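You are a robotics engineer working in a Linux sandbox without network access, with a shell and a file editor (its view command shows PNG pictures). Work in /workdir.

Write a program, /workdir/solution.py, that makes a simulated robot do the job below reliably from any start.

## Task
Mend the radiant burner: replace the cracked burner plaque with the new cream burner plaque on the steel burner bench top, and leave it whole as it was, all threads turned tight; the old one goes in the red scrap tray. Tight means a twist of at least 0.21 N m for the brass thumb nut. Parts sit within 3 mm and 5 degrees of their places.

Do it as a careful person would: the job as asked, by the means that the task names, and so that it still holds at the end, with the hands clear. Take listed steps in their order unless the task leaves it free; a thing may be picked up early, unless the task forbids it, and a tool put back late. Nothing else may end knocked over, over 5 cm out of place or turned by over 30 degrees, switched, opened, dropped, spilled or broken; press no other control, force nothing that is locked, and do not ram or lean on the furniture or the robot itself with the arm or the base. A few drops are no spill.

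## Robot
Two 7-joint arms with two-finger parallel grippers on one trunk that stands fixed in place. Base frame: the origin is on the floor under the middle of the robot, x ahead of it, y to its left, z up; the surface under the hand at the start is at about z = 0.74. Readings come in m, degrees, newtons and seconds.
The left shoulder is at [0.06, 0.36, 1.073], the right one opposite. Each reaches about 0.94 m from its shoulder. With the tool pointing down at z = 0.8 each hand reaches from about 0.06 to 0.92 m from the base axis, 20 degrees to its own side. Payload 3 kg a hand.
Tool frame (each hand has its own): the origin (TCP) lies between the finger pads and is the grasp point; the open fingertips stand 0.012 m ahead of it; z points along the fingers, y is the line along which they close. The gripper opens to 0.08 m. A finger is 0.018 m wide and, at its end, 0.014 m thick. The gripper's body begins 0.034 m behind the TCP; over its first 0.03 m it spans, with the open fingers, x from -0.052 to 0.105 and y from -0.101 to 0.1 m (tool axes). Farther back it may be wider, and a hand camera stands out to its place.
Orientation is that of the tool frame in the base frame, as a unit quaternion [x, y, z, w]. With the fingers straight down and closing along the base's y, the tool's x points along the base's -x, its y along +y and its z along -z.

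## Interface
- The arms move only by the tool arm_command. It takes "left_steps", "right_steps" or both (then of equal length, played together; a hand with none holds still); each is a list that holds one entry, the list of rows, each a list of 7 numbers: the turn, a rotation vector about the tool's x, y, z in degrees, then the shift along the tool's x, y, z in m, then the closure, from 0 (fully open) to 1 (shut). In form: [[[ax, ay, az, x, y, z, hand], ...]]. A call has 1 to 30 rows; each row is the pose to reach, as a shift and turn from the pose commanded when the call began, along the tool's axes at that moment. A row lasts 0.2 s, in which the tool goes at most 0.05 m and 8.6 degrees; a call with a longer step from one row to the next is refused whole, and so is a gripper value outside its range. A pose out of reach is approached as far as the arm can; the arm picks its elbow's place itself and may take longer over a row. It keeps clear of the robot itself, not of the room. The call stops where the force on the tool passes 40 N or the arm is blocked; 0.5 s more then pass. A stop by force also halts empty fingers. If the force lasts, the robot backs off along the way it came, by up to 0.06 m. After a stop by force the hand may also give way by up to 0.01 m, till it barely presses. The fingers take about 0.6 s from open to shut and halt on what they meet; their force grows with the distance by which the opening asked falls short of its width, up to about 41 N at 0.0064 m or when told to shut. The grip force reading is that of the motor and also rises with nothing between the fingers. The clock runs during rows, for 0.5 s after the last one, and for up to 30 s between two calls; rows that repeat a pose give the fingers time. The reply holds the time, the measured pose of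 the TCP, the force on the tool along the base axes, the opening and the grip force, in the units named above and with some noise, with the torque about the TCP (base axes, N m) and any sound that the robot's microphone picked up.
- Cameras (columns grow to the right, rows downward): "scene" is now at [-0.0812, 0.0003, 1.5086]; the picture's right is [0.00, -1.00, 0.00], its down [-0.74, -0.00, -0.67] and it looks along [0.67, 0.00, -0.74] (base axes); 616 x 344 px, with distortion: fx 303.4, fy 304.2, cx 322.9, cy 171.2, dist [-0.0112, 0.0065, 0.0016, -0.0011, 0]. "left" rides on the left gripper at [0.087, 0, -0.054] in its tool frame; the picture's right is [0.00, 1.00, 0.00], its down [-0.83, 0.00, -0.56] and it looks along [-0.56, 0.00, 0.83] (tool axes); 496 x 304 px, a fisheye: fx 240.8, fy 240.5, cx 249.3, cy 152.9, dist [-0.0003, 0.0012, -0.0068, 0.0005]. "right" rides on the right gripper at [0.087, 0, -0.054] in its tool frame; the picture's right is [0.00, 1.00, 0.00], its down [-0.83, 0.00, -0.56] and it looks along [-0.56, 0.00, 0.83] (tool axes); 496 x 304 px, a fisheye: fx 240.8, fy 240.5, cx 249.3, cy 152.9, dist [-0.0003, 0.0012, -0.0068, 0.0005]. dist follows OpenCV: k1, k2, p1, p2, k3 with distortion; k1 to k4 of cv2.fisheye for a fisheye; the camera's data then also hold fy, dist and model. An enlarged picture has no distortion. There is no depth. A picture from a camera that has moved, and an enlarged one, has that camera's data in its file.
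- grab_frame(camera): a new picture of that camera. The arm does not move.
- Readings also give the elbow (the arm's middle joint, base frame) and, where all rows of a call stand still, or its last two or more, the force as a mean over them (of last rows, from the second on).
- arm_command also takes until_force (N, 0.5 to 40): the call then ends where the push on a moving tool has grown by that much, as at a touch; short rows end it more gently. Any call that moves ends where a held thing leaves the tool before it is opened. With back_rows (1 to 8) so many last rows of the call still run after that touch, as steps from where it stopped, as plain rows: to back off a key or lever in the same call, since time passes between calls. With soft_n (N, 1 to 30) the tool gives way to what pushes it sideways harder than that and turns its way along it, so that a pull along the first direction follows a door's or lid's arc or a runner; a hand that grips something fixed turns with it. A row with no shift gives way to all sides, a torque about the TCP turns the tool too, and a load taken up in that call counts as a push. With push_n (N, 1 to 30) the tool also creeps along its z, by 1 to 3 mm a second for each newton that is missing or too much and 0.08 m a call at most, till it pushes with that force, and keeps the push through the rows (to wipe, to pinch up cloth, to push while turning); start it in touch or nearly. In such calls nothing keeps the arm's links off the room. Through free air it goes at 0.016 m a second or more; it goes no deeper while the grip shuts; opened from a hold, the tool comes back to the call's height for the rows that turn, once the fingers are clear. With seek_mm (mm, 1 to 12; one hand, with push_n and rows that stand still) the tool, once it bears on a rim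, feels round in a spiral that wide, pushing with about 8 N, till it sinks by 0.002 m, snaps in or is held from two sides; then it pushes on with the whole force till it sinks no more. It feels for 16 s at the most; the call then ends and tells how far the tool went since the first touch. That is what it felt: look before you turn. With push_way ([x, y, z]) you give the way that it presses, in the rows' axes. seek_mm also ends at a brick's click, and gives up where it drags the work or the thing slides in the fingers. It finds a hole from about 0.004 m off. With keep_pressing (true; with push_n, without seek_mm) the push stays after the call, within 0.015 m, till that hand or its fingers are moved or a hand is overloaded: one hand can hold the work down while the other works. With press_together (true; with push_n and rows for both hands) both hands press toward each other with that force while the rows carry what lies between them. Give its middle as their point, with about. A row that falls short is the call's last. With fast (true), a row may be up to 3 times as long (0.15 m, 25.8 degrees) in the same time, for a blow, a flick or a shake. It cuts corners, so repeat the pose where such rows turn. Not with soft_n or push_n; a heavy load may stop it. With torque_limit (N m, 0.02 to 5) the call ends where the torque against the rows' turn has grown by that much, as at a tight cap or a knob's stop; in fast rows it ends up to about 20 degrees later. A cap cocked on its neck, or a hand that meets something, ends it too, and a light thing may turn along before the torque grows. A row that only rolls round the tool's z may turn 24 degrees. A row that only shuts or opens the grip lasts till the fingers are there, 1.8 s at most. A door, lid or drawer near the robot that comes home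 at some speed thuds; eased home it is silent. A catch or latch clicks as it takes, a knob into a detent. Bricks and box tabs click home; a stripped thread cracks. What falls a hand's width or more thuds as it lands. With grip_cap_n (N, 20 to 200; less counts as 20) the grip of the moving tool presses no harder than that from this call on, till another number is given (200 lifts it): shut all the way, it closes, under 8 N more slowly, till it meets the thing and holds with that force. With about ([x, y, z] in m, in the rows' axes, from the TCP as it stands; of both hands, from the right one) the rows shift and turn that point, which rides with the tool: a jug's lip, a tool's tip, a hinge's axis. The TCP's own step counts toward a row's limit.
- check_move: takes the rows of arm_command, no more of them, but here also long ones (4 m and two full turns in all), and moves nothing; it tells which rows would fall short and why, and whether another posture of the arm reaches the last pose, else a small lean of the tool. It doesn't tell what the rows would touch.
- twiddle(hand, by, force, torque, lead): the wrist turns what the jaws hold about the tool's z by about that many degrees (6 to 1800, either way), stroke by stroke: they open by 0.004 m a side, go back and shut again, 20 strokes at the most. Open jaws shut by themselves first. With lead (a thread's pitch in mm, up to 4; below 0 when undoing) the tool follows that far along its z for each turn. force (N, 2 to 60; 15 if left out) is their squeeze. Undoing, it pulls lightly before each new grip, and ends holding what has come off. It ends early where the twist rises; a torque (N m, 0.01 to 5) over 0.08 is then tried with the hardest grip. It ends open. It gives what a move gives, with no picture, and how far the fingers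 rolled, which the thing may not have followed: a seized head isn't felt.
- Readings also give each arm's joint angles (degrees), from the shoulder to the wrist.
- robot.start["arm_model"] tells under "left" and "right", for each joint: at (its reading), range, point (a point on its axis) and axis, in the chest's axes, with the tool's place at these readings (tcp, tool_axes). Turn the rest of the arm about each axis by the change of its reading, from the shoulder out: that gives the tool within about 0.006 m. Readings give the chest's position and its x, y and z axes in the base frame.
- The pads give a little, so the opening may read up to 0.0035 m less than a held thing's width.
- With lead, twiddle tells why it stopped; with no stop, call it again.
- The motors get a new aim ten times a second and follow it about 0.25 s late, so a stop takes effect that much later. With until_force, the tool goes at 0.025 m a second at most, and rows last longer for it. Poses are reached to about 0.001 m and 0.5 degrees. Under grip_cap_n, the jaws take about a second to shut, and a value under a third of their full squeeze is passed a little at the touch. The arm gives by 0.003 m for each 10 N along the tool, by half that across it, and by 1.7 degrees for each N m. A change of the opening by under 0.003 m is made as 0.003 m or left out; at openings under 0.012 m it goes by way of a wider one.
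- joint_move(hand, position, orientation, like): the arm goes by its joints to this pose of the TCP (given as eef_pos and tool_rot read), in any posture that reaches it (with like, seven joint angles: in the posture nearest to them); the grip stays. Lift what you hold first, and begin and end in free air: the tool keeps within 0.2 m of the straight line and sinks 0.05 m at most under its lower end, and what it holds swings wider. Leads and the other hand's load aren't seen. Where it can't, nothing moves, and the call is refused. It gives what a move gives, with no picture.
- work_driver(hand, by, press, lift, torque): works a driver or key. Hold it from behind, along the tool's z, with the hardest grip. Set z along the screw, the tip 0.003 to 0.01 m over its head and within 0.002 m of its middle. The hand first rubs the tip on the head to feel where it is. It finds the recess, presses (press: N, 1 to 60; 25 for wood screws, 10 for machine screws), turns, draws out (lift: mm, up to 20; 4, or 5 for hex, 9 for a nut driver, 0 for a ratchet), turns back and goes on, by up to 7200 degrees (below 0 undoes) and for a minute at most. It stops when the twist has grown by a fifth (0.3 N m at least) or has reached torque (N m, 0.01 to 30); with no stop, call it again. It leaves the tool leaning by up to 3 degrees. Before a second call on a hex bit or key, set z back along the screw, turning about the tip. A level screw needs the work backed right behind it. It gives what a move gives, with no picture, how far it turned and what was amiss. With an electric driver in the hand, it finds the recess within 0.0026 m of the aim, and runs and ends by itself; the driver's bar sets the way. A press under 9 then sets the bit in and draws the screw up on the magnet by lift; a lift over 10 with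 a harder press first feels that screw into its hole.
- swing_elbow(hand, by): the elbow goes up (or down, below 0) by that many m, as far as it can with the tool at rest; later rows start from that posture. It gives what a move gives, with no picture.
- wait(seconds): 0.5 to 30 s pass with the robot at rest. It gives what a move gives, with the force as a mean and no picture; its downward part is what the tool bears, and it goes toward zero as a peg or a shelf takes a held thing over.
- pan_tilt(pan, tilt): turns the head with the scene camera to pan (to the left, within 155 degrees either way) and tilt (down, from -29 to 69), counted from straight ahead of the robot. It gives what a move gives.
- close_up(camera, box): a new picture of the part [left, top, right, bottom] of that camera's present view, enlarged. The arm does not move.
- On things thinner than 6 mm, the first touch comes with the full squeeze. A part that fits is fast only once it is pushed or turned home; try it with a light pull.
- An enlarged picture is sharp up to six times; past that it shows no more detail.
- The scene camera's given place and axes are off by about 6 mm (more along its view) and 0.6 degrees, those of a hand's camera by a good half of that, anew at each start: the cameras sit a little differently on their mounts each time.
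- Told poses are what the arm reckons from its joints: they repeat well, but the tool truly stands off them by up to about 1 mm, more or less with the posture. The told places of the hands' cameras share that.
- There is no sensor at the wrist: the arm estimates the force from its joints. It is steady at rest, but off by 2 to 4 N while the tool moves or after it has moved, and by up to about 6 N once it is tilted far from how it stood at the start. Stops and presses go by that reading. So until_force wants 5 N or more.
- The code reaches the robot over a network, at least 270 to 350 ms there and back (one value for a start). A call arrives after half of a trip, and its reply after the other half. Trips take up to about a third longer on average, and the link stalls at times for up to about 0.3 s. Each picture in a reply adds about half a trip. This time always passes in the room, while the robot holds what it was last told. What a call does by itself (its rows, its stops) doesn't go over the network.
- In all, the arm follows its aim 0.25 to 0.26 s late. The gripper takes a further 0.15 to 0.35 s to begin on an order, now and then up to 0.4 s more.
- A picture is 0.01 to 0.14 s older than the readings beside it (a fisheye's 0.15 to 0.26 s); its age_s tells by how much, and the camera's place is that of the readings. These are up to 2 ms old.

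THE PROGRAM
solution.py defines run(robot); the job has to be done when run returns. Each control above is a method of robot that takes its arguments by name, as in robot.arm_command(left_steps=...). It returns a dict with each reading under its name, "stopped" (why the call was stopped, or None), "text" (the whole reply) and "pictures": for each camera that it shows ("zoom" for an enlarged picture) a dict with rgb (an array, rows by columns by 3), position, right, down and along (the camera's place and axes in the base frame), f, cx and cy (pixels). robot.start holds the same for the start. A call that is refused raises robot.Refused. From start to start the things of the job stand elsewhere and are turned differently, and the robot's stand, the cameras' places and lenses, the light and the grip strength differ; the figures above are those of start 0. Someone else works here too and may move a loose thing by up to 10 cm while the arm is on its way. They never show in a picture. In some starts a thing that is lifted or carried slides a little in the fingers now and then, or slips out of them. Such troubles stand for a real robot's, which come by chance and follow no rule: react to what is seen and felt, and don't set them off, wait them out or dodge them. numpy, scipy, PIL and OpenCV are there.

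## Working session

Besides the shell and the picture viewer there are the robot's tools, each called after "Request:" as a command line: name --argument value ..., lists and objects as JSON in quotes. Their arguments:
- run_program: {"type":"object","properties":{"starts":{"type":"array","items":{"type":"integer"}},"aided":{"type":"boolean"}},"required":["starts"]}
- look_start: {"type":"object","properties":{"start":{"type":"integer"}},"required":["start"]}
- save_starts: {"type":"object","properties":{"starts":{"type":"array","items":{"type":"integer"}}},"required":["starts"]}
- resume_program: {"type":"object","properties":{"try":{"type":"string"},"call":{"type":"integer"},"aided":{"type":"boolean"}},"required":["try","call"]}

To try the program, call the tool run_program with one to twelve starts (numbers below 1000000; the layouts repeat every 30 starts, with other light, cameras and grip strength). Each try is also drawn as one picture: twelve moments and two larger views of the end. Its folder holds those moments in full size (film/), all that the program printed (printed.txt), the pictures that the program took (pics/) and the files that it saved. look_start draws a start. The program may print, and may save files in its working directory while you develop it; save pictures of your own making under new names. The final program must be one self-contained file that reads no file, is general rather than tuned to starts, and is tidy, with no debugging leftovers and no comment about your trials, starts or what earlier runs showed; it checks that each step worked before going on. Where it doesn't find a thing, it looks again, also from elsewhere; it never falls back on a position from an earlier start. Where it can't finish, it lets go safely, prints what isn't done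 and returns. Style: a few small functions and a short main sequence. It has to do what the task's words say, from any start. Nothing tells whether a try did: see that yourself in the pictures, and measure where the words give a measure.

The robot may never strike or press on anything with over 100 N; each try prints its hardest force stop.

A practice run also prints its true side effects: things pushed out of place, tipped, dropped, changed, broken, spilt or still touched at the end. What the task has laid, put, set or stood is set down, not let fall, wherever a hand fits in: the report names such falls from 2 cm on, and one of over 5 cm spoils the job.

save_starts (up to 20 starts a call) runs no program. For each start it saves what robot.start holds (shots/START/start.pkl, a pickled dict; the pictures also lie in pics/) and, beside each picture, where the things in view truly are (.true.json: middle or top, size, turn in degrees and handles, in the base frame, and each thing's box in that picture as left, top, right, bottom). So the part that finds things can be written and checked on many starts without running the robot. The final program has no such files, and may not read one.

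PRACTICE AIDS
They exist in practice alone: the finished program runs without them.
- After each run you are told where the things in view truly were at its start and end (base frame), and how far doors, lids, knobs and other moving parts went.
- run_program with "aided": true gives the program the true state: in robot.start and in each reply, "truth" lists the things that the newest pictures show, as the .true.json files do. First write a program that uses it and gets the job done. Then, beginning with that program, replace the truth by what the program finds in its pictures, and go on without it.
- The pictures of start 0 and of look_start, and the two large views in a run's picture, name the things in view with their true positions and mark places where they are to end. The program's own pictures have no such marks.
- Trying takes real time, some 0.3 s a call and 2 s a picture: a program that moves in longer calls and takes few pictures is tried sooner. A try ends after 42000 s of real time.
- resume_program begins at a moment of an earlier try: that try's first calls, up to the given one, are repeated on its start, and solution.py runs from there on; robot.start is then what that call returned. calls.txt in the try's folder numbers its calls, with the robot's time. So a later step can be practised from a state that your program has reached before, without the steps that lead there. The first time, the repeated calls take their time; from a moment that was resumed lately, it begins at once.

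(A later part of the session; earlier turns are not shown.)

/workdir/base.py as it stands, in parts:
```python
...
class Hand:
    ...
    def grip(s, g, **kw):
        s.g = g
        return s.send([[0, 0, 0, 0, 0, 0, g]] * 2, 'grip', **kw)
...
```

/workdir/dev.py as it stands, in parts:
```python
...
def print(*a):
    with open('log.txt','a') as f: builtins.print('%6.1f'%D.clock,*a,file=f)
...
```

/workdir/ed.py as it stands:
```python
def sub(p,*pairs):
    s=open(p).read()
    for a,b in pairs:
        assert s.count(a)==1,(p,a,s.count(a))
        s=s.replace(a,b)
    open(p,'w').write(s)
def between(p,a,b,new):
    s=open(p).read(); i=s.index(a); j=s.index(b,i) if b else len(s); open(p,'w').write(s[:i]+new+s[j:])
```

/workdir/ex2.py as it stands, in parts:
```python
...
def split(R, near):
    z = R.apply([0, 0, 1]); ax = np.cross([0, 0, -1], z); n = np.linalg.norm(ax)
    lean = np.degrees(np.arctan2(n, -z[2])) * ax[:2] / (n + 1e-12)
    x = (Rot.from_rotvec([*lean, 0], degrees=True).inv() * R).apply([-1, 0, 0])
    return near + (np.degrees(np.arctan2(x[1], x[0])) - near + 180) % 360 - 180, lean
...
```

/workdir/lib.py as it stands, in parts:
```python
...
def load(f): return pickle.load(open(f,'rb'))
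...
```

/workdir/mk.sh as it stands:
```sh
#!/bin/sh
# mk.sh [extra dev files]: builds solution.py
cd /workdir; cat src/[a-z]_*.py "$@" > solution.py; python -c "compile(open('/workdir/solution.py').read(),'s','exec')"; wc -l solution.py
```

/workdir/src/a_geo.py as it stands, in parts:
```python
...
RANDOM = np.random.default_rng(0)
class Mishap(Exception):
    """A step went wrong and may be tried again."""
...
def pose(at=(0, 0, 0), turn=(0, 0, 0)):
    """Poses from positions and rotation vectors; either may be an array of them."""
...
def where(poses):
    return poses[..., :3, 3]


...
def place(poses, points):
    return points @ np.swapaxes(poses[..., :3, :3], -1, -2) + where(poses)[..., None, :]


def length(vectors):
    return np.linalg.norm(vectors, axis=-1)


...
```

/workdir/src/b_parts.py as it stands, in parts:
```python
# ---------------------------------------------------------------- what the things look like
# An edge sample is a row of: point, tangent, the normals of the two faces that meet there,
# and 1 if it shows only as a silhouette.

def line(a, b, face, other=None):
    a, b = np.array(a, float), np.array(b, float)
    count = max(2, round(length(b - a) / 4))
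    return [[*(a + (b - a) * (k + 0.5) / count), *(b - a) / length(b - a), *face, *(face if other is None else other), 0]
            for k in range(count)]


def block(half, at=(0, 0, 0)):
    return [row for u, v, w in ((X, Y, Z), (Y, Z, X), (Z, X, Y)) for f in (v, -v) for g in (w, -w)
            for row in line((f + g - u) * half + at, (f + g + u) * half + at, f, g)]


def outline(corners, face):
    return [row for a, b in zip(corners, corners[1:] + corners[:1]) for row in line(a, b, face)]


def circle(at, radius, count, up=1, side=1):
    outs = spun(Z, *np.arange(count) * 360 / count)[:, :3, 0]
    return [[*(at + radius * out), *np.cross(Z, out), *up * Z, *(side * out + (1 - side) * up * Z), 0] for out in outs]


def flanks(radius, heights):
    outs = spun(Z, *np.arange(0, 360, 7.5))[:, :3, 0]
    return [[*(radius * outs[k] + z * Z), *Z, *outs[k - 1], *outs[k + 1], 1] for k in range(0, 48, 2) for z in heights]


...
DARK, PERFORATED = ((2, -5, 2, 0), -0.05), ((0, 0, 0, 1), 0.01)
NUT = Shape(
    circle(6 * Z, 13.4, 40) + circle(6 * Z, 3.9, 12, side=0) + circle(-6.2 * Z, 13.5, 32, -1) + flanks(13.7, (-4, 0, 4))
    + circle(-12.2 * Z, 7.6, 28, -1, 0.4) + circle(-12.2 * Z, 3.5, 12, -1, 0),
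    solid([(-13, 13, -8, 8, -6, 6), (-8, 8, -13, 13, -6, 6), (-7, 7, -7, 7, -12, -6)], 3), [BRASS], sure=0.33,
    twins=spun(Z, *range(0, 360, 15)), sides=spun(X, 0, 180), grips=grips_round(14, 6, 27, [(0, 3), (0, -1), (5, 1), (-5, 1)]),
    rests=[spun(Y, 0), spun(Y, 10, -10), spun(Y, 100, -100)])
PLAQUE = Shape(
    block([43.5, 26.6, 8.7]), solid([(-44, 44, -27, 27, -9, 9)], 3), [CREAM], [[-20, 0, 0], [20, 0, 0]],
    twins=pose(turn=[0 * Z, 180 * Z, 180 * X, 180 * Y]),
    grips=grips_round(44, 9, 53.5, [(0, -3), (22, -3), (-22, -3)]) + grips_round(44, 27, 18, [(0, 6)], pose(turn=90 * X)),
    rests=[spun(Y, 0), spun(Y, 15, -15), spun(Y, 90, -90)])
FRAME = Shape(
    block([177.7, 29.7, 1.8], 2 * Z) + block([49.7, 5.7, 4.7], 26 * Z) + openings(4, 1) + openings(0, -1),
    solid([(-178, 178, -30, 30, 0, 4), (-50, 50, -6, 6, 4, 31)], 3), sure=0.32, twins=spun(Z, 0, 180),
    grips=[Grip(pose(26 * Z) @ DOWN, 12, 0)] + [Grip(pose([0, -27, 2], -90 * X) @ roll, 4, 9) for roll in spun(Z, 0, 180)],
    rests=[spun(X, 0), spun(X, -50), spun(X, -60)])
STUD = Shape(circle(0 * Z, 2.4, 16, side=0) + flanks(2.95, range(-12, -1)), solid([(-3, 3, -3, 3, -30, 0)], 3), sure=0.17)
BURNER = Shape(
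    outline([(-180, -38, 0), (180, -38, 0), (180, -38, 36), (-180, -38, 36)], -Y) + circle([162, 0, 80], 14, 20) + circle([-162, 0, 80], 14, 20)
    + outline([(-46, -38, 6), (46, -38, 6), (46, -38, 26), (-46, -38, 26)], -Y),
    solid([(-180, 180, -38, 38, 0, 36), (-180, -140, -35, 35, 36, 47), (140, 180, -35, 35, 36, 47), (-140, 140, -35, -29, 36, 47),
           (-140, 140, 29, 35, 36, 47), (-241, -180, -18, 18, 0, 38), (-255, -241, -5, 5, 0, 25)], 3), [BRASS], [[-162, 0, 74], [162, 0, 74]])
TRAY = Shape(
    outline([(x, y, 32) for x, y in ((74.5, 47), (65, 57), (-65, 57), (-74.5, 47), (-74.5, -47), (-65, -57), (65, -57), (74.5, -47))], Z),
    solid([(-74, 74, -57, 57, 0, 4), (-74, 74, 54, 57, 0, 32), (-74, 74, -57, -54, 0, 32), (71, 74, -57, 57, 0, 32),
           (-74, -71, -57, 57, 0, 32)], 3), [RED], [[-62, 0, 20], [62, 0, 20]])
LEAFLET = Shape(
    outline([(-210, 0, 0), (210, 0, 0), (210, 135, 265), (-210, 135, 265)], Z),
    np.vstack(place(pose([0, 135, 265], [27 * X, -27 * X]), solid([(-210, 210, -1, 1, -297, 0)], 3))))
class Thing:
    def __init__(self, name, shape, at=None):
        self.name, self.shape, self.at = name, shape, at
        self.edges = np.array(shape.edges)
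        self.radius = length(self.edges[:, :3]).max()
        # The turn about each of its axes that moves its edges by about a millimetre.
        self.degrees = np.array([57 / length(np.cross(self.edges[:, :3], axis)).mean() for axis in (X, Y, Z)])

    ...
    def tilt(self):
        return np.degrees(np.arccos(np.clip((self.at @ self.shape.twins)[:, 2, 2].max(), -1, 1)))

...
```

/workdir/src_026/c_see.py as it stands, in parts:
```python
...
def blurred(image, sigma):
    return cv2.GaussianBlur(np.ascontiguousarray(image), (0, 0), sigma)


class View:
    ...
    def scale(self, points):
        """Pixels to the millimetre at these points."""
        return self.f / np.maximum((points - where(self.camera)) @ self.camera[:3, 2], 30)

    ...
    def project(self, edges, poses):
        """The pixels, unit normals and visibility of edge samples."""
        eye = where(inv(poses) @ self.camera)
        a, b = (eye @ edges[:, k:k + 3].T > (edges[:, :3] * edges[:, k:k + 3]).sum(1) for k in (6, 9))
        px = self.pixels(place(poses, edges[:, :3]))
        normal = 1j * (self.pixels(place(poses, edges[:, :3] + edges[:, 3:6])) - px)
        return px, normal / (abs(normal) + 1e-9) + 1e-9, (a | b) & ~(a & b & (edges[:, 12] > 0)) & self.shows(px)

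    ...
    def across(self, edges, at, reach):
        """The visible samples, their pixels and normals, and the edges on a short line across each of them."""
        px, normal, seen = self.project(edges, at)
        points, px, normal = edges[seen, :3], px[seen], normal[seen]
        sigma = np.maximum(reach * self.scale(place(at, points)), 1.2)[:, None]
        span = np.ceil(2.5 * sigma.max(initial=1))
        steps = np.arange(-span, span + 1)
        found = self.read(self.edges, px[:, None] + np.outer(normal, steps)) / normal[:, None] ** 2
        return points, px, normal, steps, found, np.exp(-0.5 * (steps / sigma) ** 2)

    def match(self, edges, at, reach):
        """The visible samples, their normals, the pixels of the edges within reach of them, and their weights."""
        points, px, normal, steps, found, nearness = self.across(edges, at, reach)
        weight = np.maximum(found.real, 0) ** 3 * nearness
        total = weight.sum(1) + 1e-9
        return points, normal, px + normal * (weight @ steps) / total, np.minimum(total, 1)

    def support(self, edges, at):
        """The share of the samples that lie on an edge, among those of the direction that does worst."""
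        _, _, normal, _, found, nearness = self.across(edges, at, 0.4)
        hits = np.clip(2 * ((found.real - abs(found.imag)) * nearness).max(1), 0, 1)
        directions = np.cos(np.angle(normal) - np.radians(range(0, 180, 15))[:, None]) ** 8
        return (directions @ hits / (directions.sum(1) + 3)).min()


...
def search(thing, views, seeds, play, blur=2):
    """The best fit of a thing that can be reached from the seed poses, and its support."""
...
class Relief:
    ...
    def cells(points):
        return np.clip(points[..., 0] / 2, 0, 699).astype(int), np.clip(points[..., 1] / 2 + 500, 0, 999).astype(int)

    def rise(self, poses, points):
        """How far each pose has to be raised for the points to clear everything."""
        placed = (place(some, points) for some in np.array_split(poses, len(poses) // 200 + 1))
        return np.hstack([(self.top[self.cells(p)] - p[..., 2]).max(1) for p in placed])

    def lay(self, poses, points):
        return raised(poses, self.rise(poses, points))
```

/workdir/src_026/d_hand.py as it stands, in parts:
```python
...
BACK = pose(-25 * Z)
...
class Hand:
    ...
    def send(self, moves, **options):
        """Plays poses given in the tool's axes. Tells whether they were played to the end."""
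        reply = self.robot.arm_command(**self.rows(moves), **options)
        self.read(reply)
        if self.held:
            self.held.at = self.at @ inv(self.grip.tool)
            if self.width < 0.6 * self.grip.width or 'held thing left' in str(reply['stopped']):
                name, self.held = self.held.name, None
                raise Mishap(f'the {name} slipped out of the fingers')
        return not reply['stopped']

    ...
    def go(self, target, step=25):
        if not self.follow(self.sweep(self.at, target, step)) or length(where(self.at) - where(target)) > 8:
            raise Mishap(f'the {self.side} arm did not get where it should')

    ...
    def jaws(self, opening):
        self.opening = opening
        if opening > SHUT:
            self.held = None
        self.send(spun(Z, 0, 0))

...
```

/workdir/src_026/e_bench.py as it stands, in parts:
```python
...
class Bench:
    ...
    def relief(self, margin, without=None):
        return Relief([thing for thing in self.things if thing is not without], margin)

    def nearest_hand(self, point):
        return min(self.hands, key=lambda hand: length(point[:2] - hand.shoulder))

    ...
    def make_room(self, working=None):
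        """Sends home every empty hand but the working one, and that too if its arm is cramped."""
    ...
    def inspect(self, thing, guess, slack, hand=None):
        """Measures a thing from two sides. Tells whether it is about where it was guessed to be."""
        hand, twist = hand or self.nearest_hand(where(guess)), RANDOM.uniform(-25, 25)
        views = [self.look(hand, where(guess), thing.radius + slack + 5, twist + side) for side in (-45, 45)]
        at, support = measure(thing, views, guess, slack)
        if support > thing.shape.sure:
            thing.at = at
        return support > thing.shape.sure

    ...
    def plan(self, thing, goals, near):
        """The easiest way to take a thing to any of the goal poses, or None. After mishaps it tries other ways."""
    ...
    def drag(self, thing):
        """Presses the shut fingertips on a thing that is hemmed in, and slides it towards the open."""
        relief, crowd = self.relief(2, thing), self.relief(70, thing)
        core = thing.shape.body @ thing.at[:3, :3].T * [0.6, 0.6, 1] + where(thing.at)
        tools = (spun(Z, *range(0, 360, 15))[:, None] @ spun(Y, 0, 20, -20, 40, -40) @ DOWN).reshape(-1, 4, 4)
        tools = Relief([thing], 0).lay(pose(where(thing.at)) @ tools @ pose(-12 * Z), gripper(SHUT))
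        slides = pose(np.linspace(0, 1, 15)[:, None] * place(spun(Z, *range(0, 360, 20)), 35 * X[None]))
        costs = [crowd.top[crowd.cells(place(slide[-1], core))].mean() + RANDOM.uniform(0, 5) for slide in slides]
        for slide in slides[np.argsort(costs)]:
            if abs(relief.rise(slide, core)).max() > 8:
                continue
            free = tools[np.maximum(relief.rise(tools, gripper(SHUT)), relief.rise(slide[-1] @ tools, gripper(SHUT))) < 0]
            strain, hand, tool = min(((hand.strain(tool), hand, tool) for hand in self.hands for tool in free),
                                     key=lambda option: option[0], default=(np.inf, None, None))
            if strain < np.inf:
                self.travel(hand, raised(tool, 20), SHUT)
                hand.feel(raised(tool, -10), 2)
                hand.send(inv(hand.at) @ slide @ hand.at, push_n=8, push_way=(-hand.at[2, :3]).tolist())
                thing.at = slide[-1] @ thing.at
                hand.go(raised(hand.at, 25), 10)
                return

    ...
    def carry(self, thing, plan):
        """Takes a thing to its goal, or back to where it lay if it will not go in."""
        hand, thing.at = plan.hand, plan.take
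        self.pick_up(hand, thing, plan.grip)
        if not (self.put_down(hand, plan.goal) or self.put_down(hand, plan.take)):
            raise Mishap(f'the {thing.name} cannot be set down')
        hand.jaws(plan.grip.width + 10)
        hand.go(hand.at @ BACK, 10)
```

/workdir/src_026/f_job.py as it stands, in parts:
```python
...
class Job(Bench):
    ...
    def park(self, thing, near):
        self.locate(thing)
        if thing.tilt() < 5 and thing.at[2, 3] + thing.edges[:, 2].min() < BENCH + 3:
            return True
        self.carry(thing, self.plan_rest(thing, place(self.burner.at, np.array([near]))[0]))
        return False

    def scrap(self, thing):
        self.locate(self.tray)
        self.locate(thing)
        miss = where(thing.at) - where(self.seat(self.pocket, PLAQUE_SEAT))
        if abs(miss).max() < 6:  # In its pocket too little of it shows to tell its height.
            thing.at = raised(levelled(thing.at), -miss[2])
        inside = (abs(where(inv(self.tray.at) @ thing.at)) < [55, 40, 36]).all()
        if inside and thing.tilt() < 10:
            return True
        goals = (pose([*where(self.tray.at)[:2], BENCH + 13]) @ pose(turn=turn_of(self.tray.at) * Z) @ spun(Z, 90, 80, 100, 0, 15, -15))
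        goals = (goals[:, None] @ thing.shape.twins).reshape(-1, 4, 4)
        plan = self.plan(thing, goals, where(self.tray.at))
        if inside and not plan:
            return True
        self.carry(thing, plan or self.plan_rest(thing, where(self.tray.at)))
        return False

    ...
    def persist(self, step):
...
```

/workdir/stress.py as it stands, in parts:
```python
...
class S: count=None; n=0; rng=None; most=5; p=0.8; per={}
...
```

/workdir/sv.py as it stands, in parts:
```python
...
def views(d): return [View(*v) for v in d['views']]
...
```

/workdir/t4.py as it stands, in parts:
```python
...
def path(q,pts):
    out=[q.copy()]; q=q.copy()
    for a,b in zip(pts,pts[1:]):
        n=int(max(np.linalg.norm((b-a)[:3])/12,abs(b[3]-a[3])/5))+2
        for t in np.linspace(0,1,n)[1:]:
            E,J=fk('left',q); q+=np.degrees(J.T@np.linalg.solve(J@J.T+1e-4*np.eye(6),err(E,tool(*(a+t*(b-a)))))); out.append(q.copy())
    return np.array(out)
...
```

```bash
cd /workdir && python - <<'E'
from ed import *
sub('src/b_parts.py',
("""# An edge sample is a row of: point, tangent, the normals of the two faces that meet there,
# and 1 if it shows only as a silhouette.

def line(a, b, face, other=None):
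    a, b = np.array(a, float), np.array(b, float)
    count = max(2, round(length(b - a) / 4))
    return [[*(a + (b - a) * (k + 0.5) / count), *(b - a) / length(b - a), *face, *(face if other is None else other), 0]
            for k in range(count)]


def block(half, at=(0, 0, 0)):
    return [row for u, v, w in ((X, Y, Z), (Y, Z, X), (Z, X, Y)) for f in (v, -v) for g in (w, -w)
            for row in line((f + g - u) * half + at, (f + g + u) * half + at, f, g)]


def outline(corners, face):
    return [row for a, b in zip(corners, corners[1:] + corners[:1]) for row in line(a, b, face)]
""",
"""# An edge sample is a row of: point, tangent, the normals of the two faces that meet there, and its kind.
# A silhouette shows only where the surface turns away; a telltale sets a thing apart from its look-alikes.

PLAIN, SILHOUETTE, TELLTALE = range(3)


def line(a, b, face, other, kind=PLAIN):
    run = np.subtract(b, a)
    count = max(2, round(length(run) / 4))
    return [[*(a + run * (k + 0.5) / count), *run / length(run), *face, *other, kind] for k in range(count)]


def block(half, at=(0, 0, 0), kind=PLAIN):
    return [row for u, v, w in ((X, Y, Z), (Y, Z, X), (Z, X, Y)) for f in (v, -v) for g in (w, -w)
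            for row in line((f + g - u) * half + at, (f + g + u) * half + at, f, g, kind)]


def outline(corners, face):
    return [row for a, b in zip(corners, corners[1:] + corners[:1]) for row in line(a, b, face, face)]
"""),
("(1 - side) * up * Z), 0] for out","(1 - side) * up * Z), PLAIN] for out"),
("*outs[k + 1], 1] for k","*outs[k + 1], SILHOUETTE] for k"),
("4.7], 26 * Z)","4.7], 26 * Z, TELLTALE)"),(" sure=0.32,",""))
sub('src/c_see.py',
("(edges[:, 12] > 0)","(edges[:, 12] == SILHOUETTE)"),
("""        points, px, normal = edges[seen, :3], px[seen], normal[seen]
        sigma = np.maximum(reach * self.scale(place(at, points)), 1.2)[:, None]""",
"""        edges, px, normal = edges[seen], px[seen], normal[seen]
        sigma = np.maximum(reach * self.scale(place(at, edges[:, :3])), 1.2)[:, None]"""),
("return points, px, normal, steps, found,","return edges, px, normal, steps, found,"),
("        points, px, normal, steps, found, nearness = self.across","        seen, px, normal, steps, found, nearness = self.across"),
("return points, normal, px + normal","return seen[:, :3], normal, px + normal"),
('''        """The share of the samples that lie on an edge, among those of the direction that does worst."""
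        _, _, normal''','''        """The share of the samples that lie on an edge, among those of the direction or kind that does worst."""
        seen, _, normal'''),
("""        return (directions @ hits / (directions.sum(1) + 3)).min()
""","""        share, telling = (directions @ hits / (directions.sum(1) + 3)).min(), hits[seen[:, 12] == TELLTALE]
        return min(share, 0.9 * telling.mean()) if len(telling) else share
"""))
sub('src/e_bench.py',
("""        hand, twist = hand or self.nearest_hand(where(guess)), RANDOM.uniform(-25, 25)
""","""        hand = hand or self.nearest_hand(where(guess))
        twist = RANDOM.uniform(-1, 1) * min(25 + 15 * self.mishaps, 60)
"""),
("""        relief, crowd = self.relief(2, thing), self.relief(70, thing)
""","""        relief = self.relief(2, thing)
        crowd = blurred(relief.top, 35)
"""),
("""        costs = [crowd.top[crowd.cells(place(slide[-1], core))].mean() + RANDOM.uniform(0, 5) for slide in slides]
        for slide in slides[np.argsort(costs)]:
            if abs(relief.rise(slide, core)).max() > 8:
""","""        costs = crowd[relief.cells(place(slides[:, -1], core))].mean(1)
        for slide in slides[np.argsort(costs + RANDOM.uniform(0, np.ptp(costs) / 4, len(costs)))]:
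            if abs(relief.rise(slide[5:], core)).max() > 8:
"""),
("""        hand.jaws(plan.grip.width + 10)
        hand.go(hand.at @ BACK, 10)""","""        hand.jaws(plan.grip.width + 10)
        thing.fallen = False
        hand.go(hand.at @ BACK, 10)"""))
sub('src/b_parts.py',("self.name, self.shape, self.at = name, shape, at","self.name, self.shape, self.at, self.fallen = name, shape, at, False"))
sub('src/d_hand.py',("""                name, self.held = self.held.name, None
                raise Mishap(f'the {name} slipped out of the fingers')""","""                thing, self.held = self.held, None
                thing.fallen = True
                raise Mishap(f'the {thing.name} slipped out of the fingers')"""))
sub('src/f_job.py',("if inside and thing.tilt() < 10:","if inside and thing.tilt() < 10 and not thing.fallen:"))
E
python t22.py
cat > t24.py <<'E'
from sv import *
import re
from multiprocessing import Pool
jobs=[]
for d in glob.glob('runs/02[2-6]_*'):
    for l in open(d+'/log.txt'):
        m=re.search(r'S(\d+) (pick_up|check_hold) frame (-?\d\.\d\d) \[',l)
        if m: jobs.append((d+'/s%s.pkl'%m[1],m[2]))
def f(j):
    d=load(j[0]); t=Thing('frame',FRAME); return j[1],round(d['s'],2),round(views(d)[0].support(t.edges,d['at']),2),j[0][5:]
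with Pool(4) as p: R=p.map(f,jobs)
for k in ('pick_up','check_hold'):
    v=sorted([r[1:] for r in R if r[0]==k],key=lambda r:r[1]); print(k,np.percentile([r[:2] for r in v],[0,2,10,50,90,100],axis=0).T)
    for r in v[:5]: print('  ',*r)
E
python t24.py
```

```text
51 0.43 -> 0.45 [572.3  37.1 766.1] 131.1
56 0.38 -> 0.46 [565.7  39.1 766. ] 131.3
61 0.44 -> 0.40 [555.9  41.5 766.7] 131.8
73 0.24 -> 0.28 [582.9  55.  765.3] 130.5
99 0.19 -> 0.28 [583.1  54.6 766.1] 130.8
102 0.21 -> 0.20 [579.6  54.8 763.3] 49.2
69 0.26 -> 0.18 [729.   33.7 794.7] 0.0
94 0.25 -> 0.19 [727.3  47.3 801.6] 3.7
98 0.27 -> 0.15 [721.9  50.8 808.5] 0.0
125 0.27 -> 0.11 [732.   41.1 782.8] 0.0
50 0.13 [(np.float64(0.25), [573.0, 36.0, 766.0], 131), (np.float64(0.13), [582.0, 43.0, 736.0], 8)]
68 0.03 [(np.float64(0.18), [583.0, 55.0, 766.0], 131), (np.float64(0.12), [724.0, 33.0, 797.0], 14)]
71 0.15 [(np.float64(0.31), [583.0, 55.0, 764.0], 129), (np.float64(0.24), [714.0, -84.0, 807.0], 3)]
97 0.17 [(np.float64(0.18), [721.0, 4.0, 796.0], 4), (np.float64(0.18), [583.0, 55.0, 766.0], 131)]
101 0.28 [(np.float64(0.24), [581.0, 54.0, 765.0], 49), (np.float64(0.21), [723.0, -54.0, 794.0], 1)]
pick_up [[0.25   0.3044 0.466  0.52   0.57   0.62  ]
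 [0.25   0.3044 0.446  0.51   0.55   0.61  ]]
   0.25 0.25 022_start80/s059.pkl
   0.29 0.29 022_start79/s059.pkl
   0.31 0.31 025_start95/s090.pkl
   0.34 0.34 022_start81/s059.pkl
   0.41 0.41 022_start73/s042.pkl
check_hold [[0.25   0.2804 0.37   0.48   0.553  0.58  ]
 [0.25   0.2804 0.37   0.48   0.543  0.58  ]]
   0.25 0.25 022_start79/s060.pkl
   0.26 0.26 022_start81/s060.pkl
   0.32 0.32 022_start73/s060.pkl
   0.34 0.34 022_start78/s066.pkl
   0.34 0.34 023_start86/s191.pkl
```

```bash
cd /workdir && cat > resume.py <<'E'


# ======== practice only: goes on from a saved state
def restore(robot, path, first, moved=None):
    d=pickle.load(open(path,'rb'))
    pics={}
    for c in ('scene','left','right'):
        r=robot.grab_frame(camera=c); pics.update(r['pictures'])
    robot.start=dict(robot.wait(seconds=0.5)); robot.start['pictures']=pics
    job=Job(robot)
    SH={'thumb nut':NUT,'frame':FRAME,'cracked plaque':PLAQUE._replace(tints=[DARK,PERFORATED]),'scrap tray':TRAY,'stud':STUD,'burner':BURNER,'leaflet':LEAFLET}
    job.things=[Thing(n,SH.get(n,PLAQUE),at) for n,at in d['things']]
    g=lambda n:[t for t in job.things if t.name==n]
    job.burner=g('burner')[0]; job.frame=g('frame')[0]; job.nuts=g('thumb nut'); job.studs=g('stud'); job.old=g('cracked plaque')[0]; job.new=g('new plaque')[0]; job.tray=g('scrap tray')[0]
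    job.pocket=-94; job.loose=[job.tray,job.new,job.frame,*job.nuts]
    for l in open(os.path.dirname(path)+'/log.txt'):
        w=l.split()
        if 'CAL' in w:
            for h in job.hands:
                if h.side==w[2]: h.mount=pose(eval(w[4]),eval(w[5]))
    for f in sorted(__import__('glob').glob(os.path.dirname(path)+'/s0[0-2]*.pkl')):
        for pic,grey,mount in pickle.load(open(f,'rb'))['views']:
            for h in job.hands:
                if abs(mount-h.mount).max()<0.02: h.grey=grey
    return job
E
cat > exp3.py <<'E'
def _run(robot):
    job=restore(robot,'/workdir/runs/026_start105/s048.pkl',0); job.mishaps=1
    job.persist(lambda: job.park(job.frame, [-job.pocket / 2, -150, 0])); job.make_room()
E
./mk.sh dev.py resume.py exp3.py; grep -n " 81[5-9]\.\| 82[0-3]\." runs/026_start107/calls.txt
```

```text
1101 solution.py
387:387 815.1 s arm_command
388:388 816.4 s wait
389:389 818.8 s arm_command
390:390 821.7 s arm_command
391:391 823.1 s arm_command
```

Request:
resume_program --try "026_start105" --call 394 --aided true

```text
start 105: the program ran to its end; ended at 1671 s after 318 calls; force stops 0; side effects: none; picture: runs/027_start105/film.png
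truly, at the start (base frame, m): cream burner plaque middle [0.725, 0.134, 0.789], turned -90.0 degrees; cream burner plaque middle [0.725, 0.04, 0.789], turned -90.0 degrees; cream burner plaque middle [0.546, -0.274, 0.749], turned 1.0 degrees; plaque clamp frame middle [0.725, 0.04, 0.813], turned -90.0 degrees; brass thumb nut middle [0.725, 0.202, 0.811], turned -90.0 degrees; brass thumb nut middle [0.725, -0.122, 0.811], turned -90.0 degrees; cracked burner plaque middle [0.725, -0.054, 0.789], turned -90.0 degrees; red scrap tray top [0.808, -0.297, 0.744], turned -70.0 degrees; red scrap tray middle [0.808, -0.297, 0.756], turned -70.0 degrees; radiant burner body middle [0.725, 0.076, 0.778], turned -90.0 degrees
truly, at the end (base frame, m): cream burner plaque middle [0.725, 0.134, 0.789], turned -90.0 degrees; cream burner plaque middle [0.725, 0.04, 0.789], turned -90.0 degrees; cream burner plaque middle [0.546, -0.274, 0.749], turned 1.0 degrees; plaque clamp frame middle [0.483, -0.081, 0.755], turned -104.0 degrees; brass thumb nut middle [0.605, 0.3, 0.749], turned -94.0 degrees; brass thumb nut middle [0.606, -0.199, 0.749], turned -103.0 degrees; cracked burner plaque middle [0.725, -0.054, 0.789], turned -90.0 degrees; red scrap tray top [0.808, -0.297, 0.744], turned -70.0 degrees
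 there was no way to take hold of the frame.
```

```bash
cd /workdir && grep -v "JM\|inspect scrap\|inspect new\|inspect thumb" runs/027_start105/log.txt | cut -c1-150
```

```text
 874.6   S001 inspect frame 0.04 [625.1,55.2,830.5] yaw -82.3 tilt 0.0 | err [42.1,18.2,91.0] yaw -86.0 tilt 132 1s
 886.8   S002 near frame 0.12 [581.6,44.5,736.5] yaw 94.5 tilt 8.7 | err [0.9,7.7,-3.1] yaw -86.0 tilt 132 3s
 886.8   S003 near frame 0.27 [572.5,36.7,766.0] yaw -85.5 tilt 131.4 | err [1.1,0.6,0.7] yaw -86.0 tilt 132 3s
 905.4   S004 inspect frame 0.39 [572.4,36.8,766.7] yaw -85.5 tilt 131.6 | err [1.0,0.6,1.4] yaw -86.0 tilt 132 1s
 968.9 PLAN frame None
 968.9 PLAN frame None
 968.9 PLAN frame None
 980.6    | l until=7 [573.6,36.6,797.0] F [1.0,-1.0,0.0] Tz -0.04 stop r 15: TOUCH
 986.2 DRAG frame [537.4,36.8,766.7]
 986.2 Trying again: there was no way to take hold of the frame.
 999.5   S009 inspect frame 0.32 [565.1,36.6,770.0] yaw -85.5 tilt 130.1 | err [-0.1,0.7,5.0] yaw -86.0 tilt 132 1s
1067.1 PLAN frame None
1067.1 PLAN frame None
1067.1 PLAN frame None
1084.9 DRAG frame [532.2,48.6,770.0]
1084.9 Trying again: there was no way to take hold of the frame.
1098.1   S014 inspect frame 0.53 [558.8,39.4,765.2] yaw -87.4 tilt 130.8 | err [2.6,0.9,0.0] yaw -87.0 tilt 132 1s
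1161.8 PLAN frame None
1161.8 PLAN frame None
1161.8 PLAN frame None
1173.3    | l until=7 [559.2,38.6,796.9] F [0.0,-1.0,0.0] Tz 0.07 stop r 12: TOUCH
1178.9 DRAG frame [523.8,39.4,765.2]
1178.9 Trying again: there was no way to take hold of the frame.
1192.0   S019 inspect frame 0.48 [552.2,38.9,766.5] yaw -88.3 tilt 129.9 | err [2.0,0.3,1.6] yaw -88.0 tilt 132 1s
1269.8 PLAN frame None
1269.8 PLAN frame None
1269.8 PLAN frame None
1281.7    | l until=7 [552.5,38.8,795.7] F [1.0,-1.0,1.0] Tz 0.07 stop r 14: TOUCH
1287.3 DRAG frame [519.3,27.0,766.5]
1287.3 Trying again: there was no way to take hold of the frame.
1300.1   S024 inspect frame 0.49 [545.3,36.0,767.5] yaw -89.6 tilt 131.0 | err [1.0,0.1,2.4] yaw -90.0 tilt 132 1s
1365.1 PLAN frame None
1365.1 PLAN frame None
1365.1 PLAN frame None
1377.2    | l until=7 [545.6,36.4,795.0] F [2.0,-1.0,-1.0] Tz 0.03 stop r 13: TOUCH
1382.9 DRAG frame [512.4,48.0,767.5]
1382.9 Trying again: there was no way to take hold of the frame.
1396.5   S029 inspect frame 0.46 [537.5,41.3,766.0] yaw -88.9 tilt 131.1 | err [1.2,1.5,0.8] yaw -89.0 tilt 132 1s
1460.5 PLAN frame None
1460.5 PLAN frame None
1460.5 PLAN frame None
1472.6    | l until=7 [538.2,40.9,795.4] F [1.0,-2.0,1.0] Tz -0.05 stop r 15: TOUCH
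1478.1 DRAG frame [504.6,29.3,766.0]
1478.1 Trying again: there was no way to take hold of the frame.
1491.4   S034 inspect frame 0.47 [532.3,37.3,766.0] yaw -89.4 tilt 130.8 | err [2.1,0.4,0.9] yaw -89.0 tilt 132 1s
1569.0 PLAN frame None
1580.2 PLAN frame 39.2 right take [552.0,38.0,785.0] yaw 91 lean 41 put [471.0,-76.0,785.0] yaw 75 lean 40
1590.3   S039 pick_up frame 0.25 [533.1,38.4,765.7] yaw -87.0 tilt 131.5 | err [2.7,1.5,0.5] yaw -89.0 tilt 132 0s
1599.0 PICKED frame w 3.7
1605.8   S040 check_hold frame 0.21 [486.6,-80.2,803.8] yaw -104.9 tilt 51.2 | err [1.2,0.6,0.5] yaw -102.0 tilt 50 0s
1619.0    | r until=7 [469.9,-74.5,785.5] F [1.0,0.0,0.0] Tz 0.06 stop r 7: TOUCH
1619.0 PUT True [0.2,-0.3,0.0]
1622.4 STEP park frame False real 1094
1633.0   S041 inspect frame 0.15 [477.5,-92.3,752.9] yaw -103.9 tilt 0.0 | err [-5.5,-11.3,13.4] yaw -104.0 tilt 0 1s
1645.3   S042 near frame 0.55 [484.1,-82.3,739.4] yaw -103.9 tilt 0.4 | err [1.0,-1.3,-0.1] yaw -104.0 tilt 0 3s
1645.3   S043 near frame 0.08 [630.5,61.9,786.3] yaw -102.2 tilt 38.6 | err [157.2,142.9,43.4] yaw -104.0 tilt 0 3s
1661.7   S044 inspect frame 0.47 [484.0,-82.3,739.8] yaw -103.8 tilt 0.0 | err [1.0,-1.3,0.3] yaw -104.0 tilt 0 1s
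1661.7 STEP park frame True real 1128
```

```bash
cd /workdir && python - <<'E'
from ed import *
sub('src/e_bench.py',
("""        core = thing.shape.body @ thing.at[:3, :3].T * [0.6, 0.6, 1] + where(thing.at)
""","""        body = place(thing.at, thing.shape.body)
        top = body[body[:, 2] > body[:, 2].max() - 4].mean(0)
        core = (body - where(thing.at)) * [0.6, 0.6, 1] + where(thing.at)
"""),("lay(pose(where(thing.at)) @ tools","lay(pose(top) @ tools"))
E
cat > exp3.py <<'E'
def _run(robot):
    job=restore(robot,'/workdir/runs/026_start107/s046.pkl',0); job.mishaps=1
    job.persist(lambda: job.park(job.nuts[1], [-270, -110, 0])); job.make_room()
E
./mk.sh dev.py resume.py exp3.py
```

```text
1103 solution.py
```

Request:
resume_program --try "026_start107" --call 389 --aided true

```text
start 107: the program ran to its end; ended at 1204 s after 167 calls; force stops 0; side effects: none; picture: runs/028_start107/film.png
truly, at the start (base frame, m): cream burner plaque middle [0.775, 0.234, 0.789], turned -90.0 degrees; cream burner plaque middle [0.775, 0.14, 0.789], turned -90.0 degrees; cream burner plaque middle [0.656, -0.048, 0.749], turned -122.0 degrees; plaque clamp frame middle [0.775, 0.14, 0.813], turned -90.0 degrees; brass thumb nut middle [0.775, 0.302, 0.811], turned -90.0 degrees; brass thumb nut middle [0.775, -0.022, 0.811], turned -90.0 degrees; cracked burner plaque middle [0.775, 0.046, 0.789], turned -90.0 degrees; red scrap tray top [0.826, -0.178, 0.744], turned -99.0 degrees; red scrap tray middle [0.826, -0.178, 0.756], turned -99.0 degrees; radiant burner body middle [0.775, 0.176, 0.778], turned -90.0 degrees
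truly, at the end (base frame, m): cream burner plaque middle [0.773, 0.233, 0.789], turned -90.0 degrees; cream burner plaque middle [0.773, 0.139, 0.789], turned -90.0 degrees; cream burner plaque middle [0.656, -0.048, 0.749], turned -122.0 degrees; plaque clamp frame middle [0.773, 0.139, 0.813], turned -90.0 degrees; brass thumb nut middle [0.592, 0.439, 0.749], turned 143.0 degrees; brass thumb nut middle [0.573, 0.002, 0.749], turned -56.0 degrees; cracked burner plaque middle [0.773, 0.045, 0.789], turned -90.0 degrees; red scrap tray top [0.826, -0.178, 0.744], turned -99.0 degrees
re was no way to take hold of the thumb nut.
```

```bash
cd /workdir && grep -v "JM\|inspect scrap\|inspect new" runs/028_start107/log.txt | cut -c1-150 | head -50
```

```text
 829.4   S001 inspect thumb nut 0.00 none 0s
 839.3   S002 near thumb nut 0.34 [754.7,393.1,746.7] yaw 17.0 tilt 10.3 | err [-0.5,0.6,-5.2] yaw 176.0 tilt 180 0s
 839.3   S003 near thumb nut 0.41 [754.7,392.6,746.5] yaw -9.3 tilt 179.0 | err [-0.2,-0.4,0.5] yaw 176.0 tilt 180 0s
 853.2   S004 inspect thumb nut 0.66 [755.4,392.8,745.6] yaw -9.1 tilt 180.0 | err [0.4,-0.2,-0.4] yaw 176.0 tilt 180 2s
 912.9   S007 inspect thumb nut 0.58 [573.0,1.5,751.8] yaw 94.0 tilt 0.0 | err [0.0,-0.5,-0.2] yaw -56.0 tilt 0 2s
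 912.9 PLAN thumb nut None
 912.9 PLAN thumb nut None
 912.9 PLAN thumb nut None
 926.5    | l until=7 [750.6,399.0,772.8] F [-1.0,-3.0,0.0] Tz 0.26 stop r 13: TOUCH
 931.9 DRAG thumb nut [772.9,423.1,745.6]
 931.9 Trying again: there was no way to take hold of the thumb nut.
 958.0   S008 inspect thumb nut 0.68 [768.7,417.2,745.6] yaw 53.8 tilt 180.0 | err [-0.3,0.2,-0.4] yaw 177.0 tilt 180 2s
1016.5   S011 inspect thumb nut 0.60 [573.1,1.6,751.8] yaw 134.0 tilt 0.0 | err [0.1,-0.4,-0.2] yaw -56.0 tilt 0 2s
1016.5 PLAN thumb nut None
1016.5 PLAN thumb nut None
1016.5 PLAN thumb nut 28.8 left take [767.0,420.0,755.0] yaw 114 lean 50 put [689.0,433.0,759.0] yaw 45 lean 30
1027.3   S012 pick_up thumb nut 0.73 [768.5,417.0,745.5] yaw -89.1 tilt 179.5 | err [-0.4,0.0,-0.5] yaw 177.0 tilt 180 0s
1036.1 PICKED thumb nut w 26.7
1042.2   S013 check_hold thumb nut 0.72 [694.3,438.5,797.0] yaw -121.5 tilt 99.8 | err [-0.8,-0.6,-0.5] yaw 128.0 tilt 100 0s
1055.2    | l until=7 [689.7,432.5,759.3] F [-0.0,-1.0,0.0] Tz 0.04 stop r 8: TOUCH
1055.2 PUT True [0.2,-0.7,0.4]
1058.4 STEP park thumb nut False real 769
1081.1   S014 inspect thumb nut 0.58 [690.9,440.2,753.5] yaw -46.4 tilt 90.0 | err [-0.3,-0.8,-0.5] yaw 134.0 tilt 90 2s
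1140.2   S017 inspect thumb nut 0.57 [572.8,1.6,751.7] yaw 75.5 tilt 0.0 | err [-0.2,-0.4,-0.3] yaw -56.0 tilt 0 2s
1140.2 PLAN thumb nut None
1140.2 PLAN thumb nut 24.8 left take [694.0,443.0,761.0] yaw -136 lean 30 put [590.0,435.0,759.0] yaw -135 lean 50
1153.6   S018 pick_up thumb nut 0.64 [691.1,440.2,753.4] yaw -42.3 tilt 90.3 | err [-0.0,-0.9,-0.6] yaw 134.0 tilt 90 0s
1162.2 PICKED thumb nut w 26.5
1166.7   S019 check_hold thumb nut 0.70 [595.4,438.5,796.1] yaw -132.0 tilt 6.0 | err [0.3,-0.8,0.2] yaw 146.0 tilt 10 0s
1179.6    | l until=7 [590.3,435.8,759.8] F [1.0,-3.0,0.0] Tz 0.26 stop r 7: TOUCH
1179.6 PUT True [0.3,0.2,0.7]
1182.8 STEP park thumb nut False real 867
1194.6   S020 inspect thumb nut 0.57 [592.1,438.2,751.9] yaw -129.0 tilt 0.6 | err [0.1,-0.8,-0.1] yaw 143.0 tilt 0 2s
1194.6 STEP park thumb nut True real 877
```

```bash
cd /workdir && ls runs | tail -3 && ./mk.sh && awk 'length>120 {print FILENAME":"FNR": "length}' src/*.py && python -m pyflakes solution.py 2>&1 | head; head -32 solution.py
```

```text
026_start94
027_start105
028_start107
994 solution.py
src/b_parts.py:25: 123
src/b_parts.py:30: 128
src/b_parts.py:42: 128
src/b_parts.py:71: 127
src/b_parts.py:76: 122
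src/b_parts.py:81: 123
src/b_parts.py:83: 122
src/b_parts.py:85: 144
src/b_parts.py:87: 130
src/b_parts.py:88: 142
src/b_parts.py:90: 138
src/c_see.py:43: 121
src/c_see.py:69: 123
src/d_hand.py:66: 124
src/d_hand.py:127: 126
src/e_bench.py:62: 136
src/e_bench.py:92: 148
src/e_bench.py:135: 151
src/e_bench.py:150: 124
src/e_bench.py:202: 122
src/e_bench.py:237: 130
src/f_job.py:33: 125
src/f_job.py:114: 136
python3.13: No module named pyflakes
"""Mends the radiant burner: nuts off, frame off, plaques exchanged, frame on, nuts tight.

Things are found by fitting edge models of them to the pictures. Lengths are in millimetres,
angles in degrees, and a pose is a 4x4 transform in the base frame.
"""
from collections import namedtuple
from itertools import cycle, product

import cv2
import numpy as np
from numpy.linalg import inv
from scipy.optimize import least_squares
from scipy.spatial.transform import Rotation

BENCH, NEAREST = 740, 420  # the height of its top, and how near the robot things may be put
STUDS, POCKETS = (162, -162), (94, 0, -94)  # along the burner, from its middle
PLAQUE_SEAT, FRAME_SEAT, STUD_TIP, NUT_TIGHT, NUT_LOOSE = 49, 58, 77, 74, 80  # over the bench
PITCH, STROKE = 1, 168  # of the threads; the turn that the wrist makes in one go
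TWIST = 0.4  # N m; the 0.21 of a tight nut, and what the wrist's own friction may add to the reading

X, Y, Z = np.eye(3)
RANDOM = np.random.default_rng(0)


class Mishap(Exception):
    """A step went wrong and may be tried again."""


class Unfinished(Exception):
    """The job cannot be carried on."""
```

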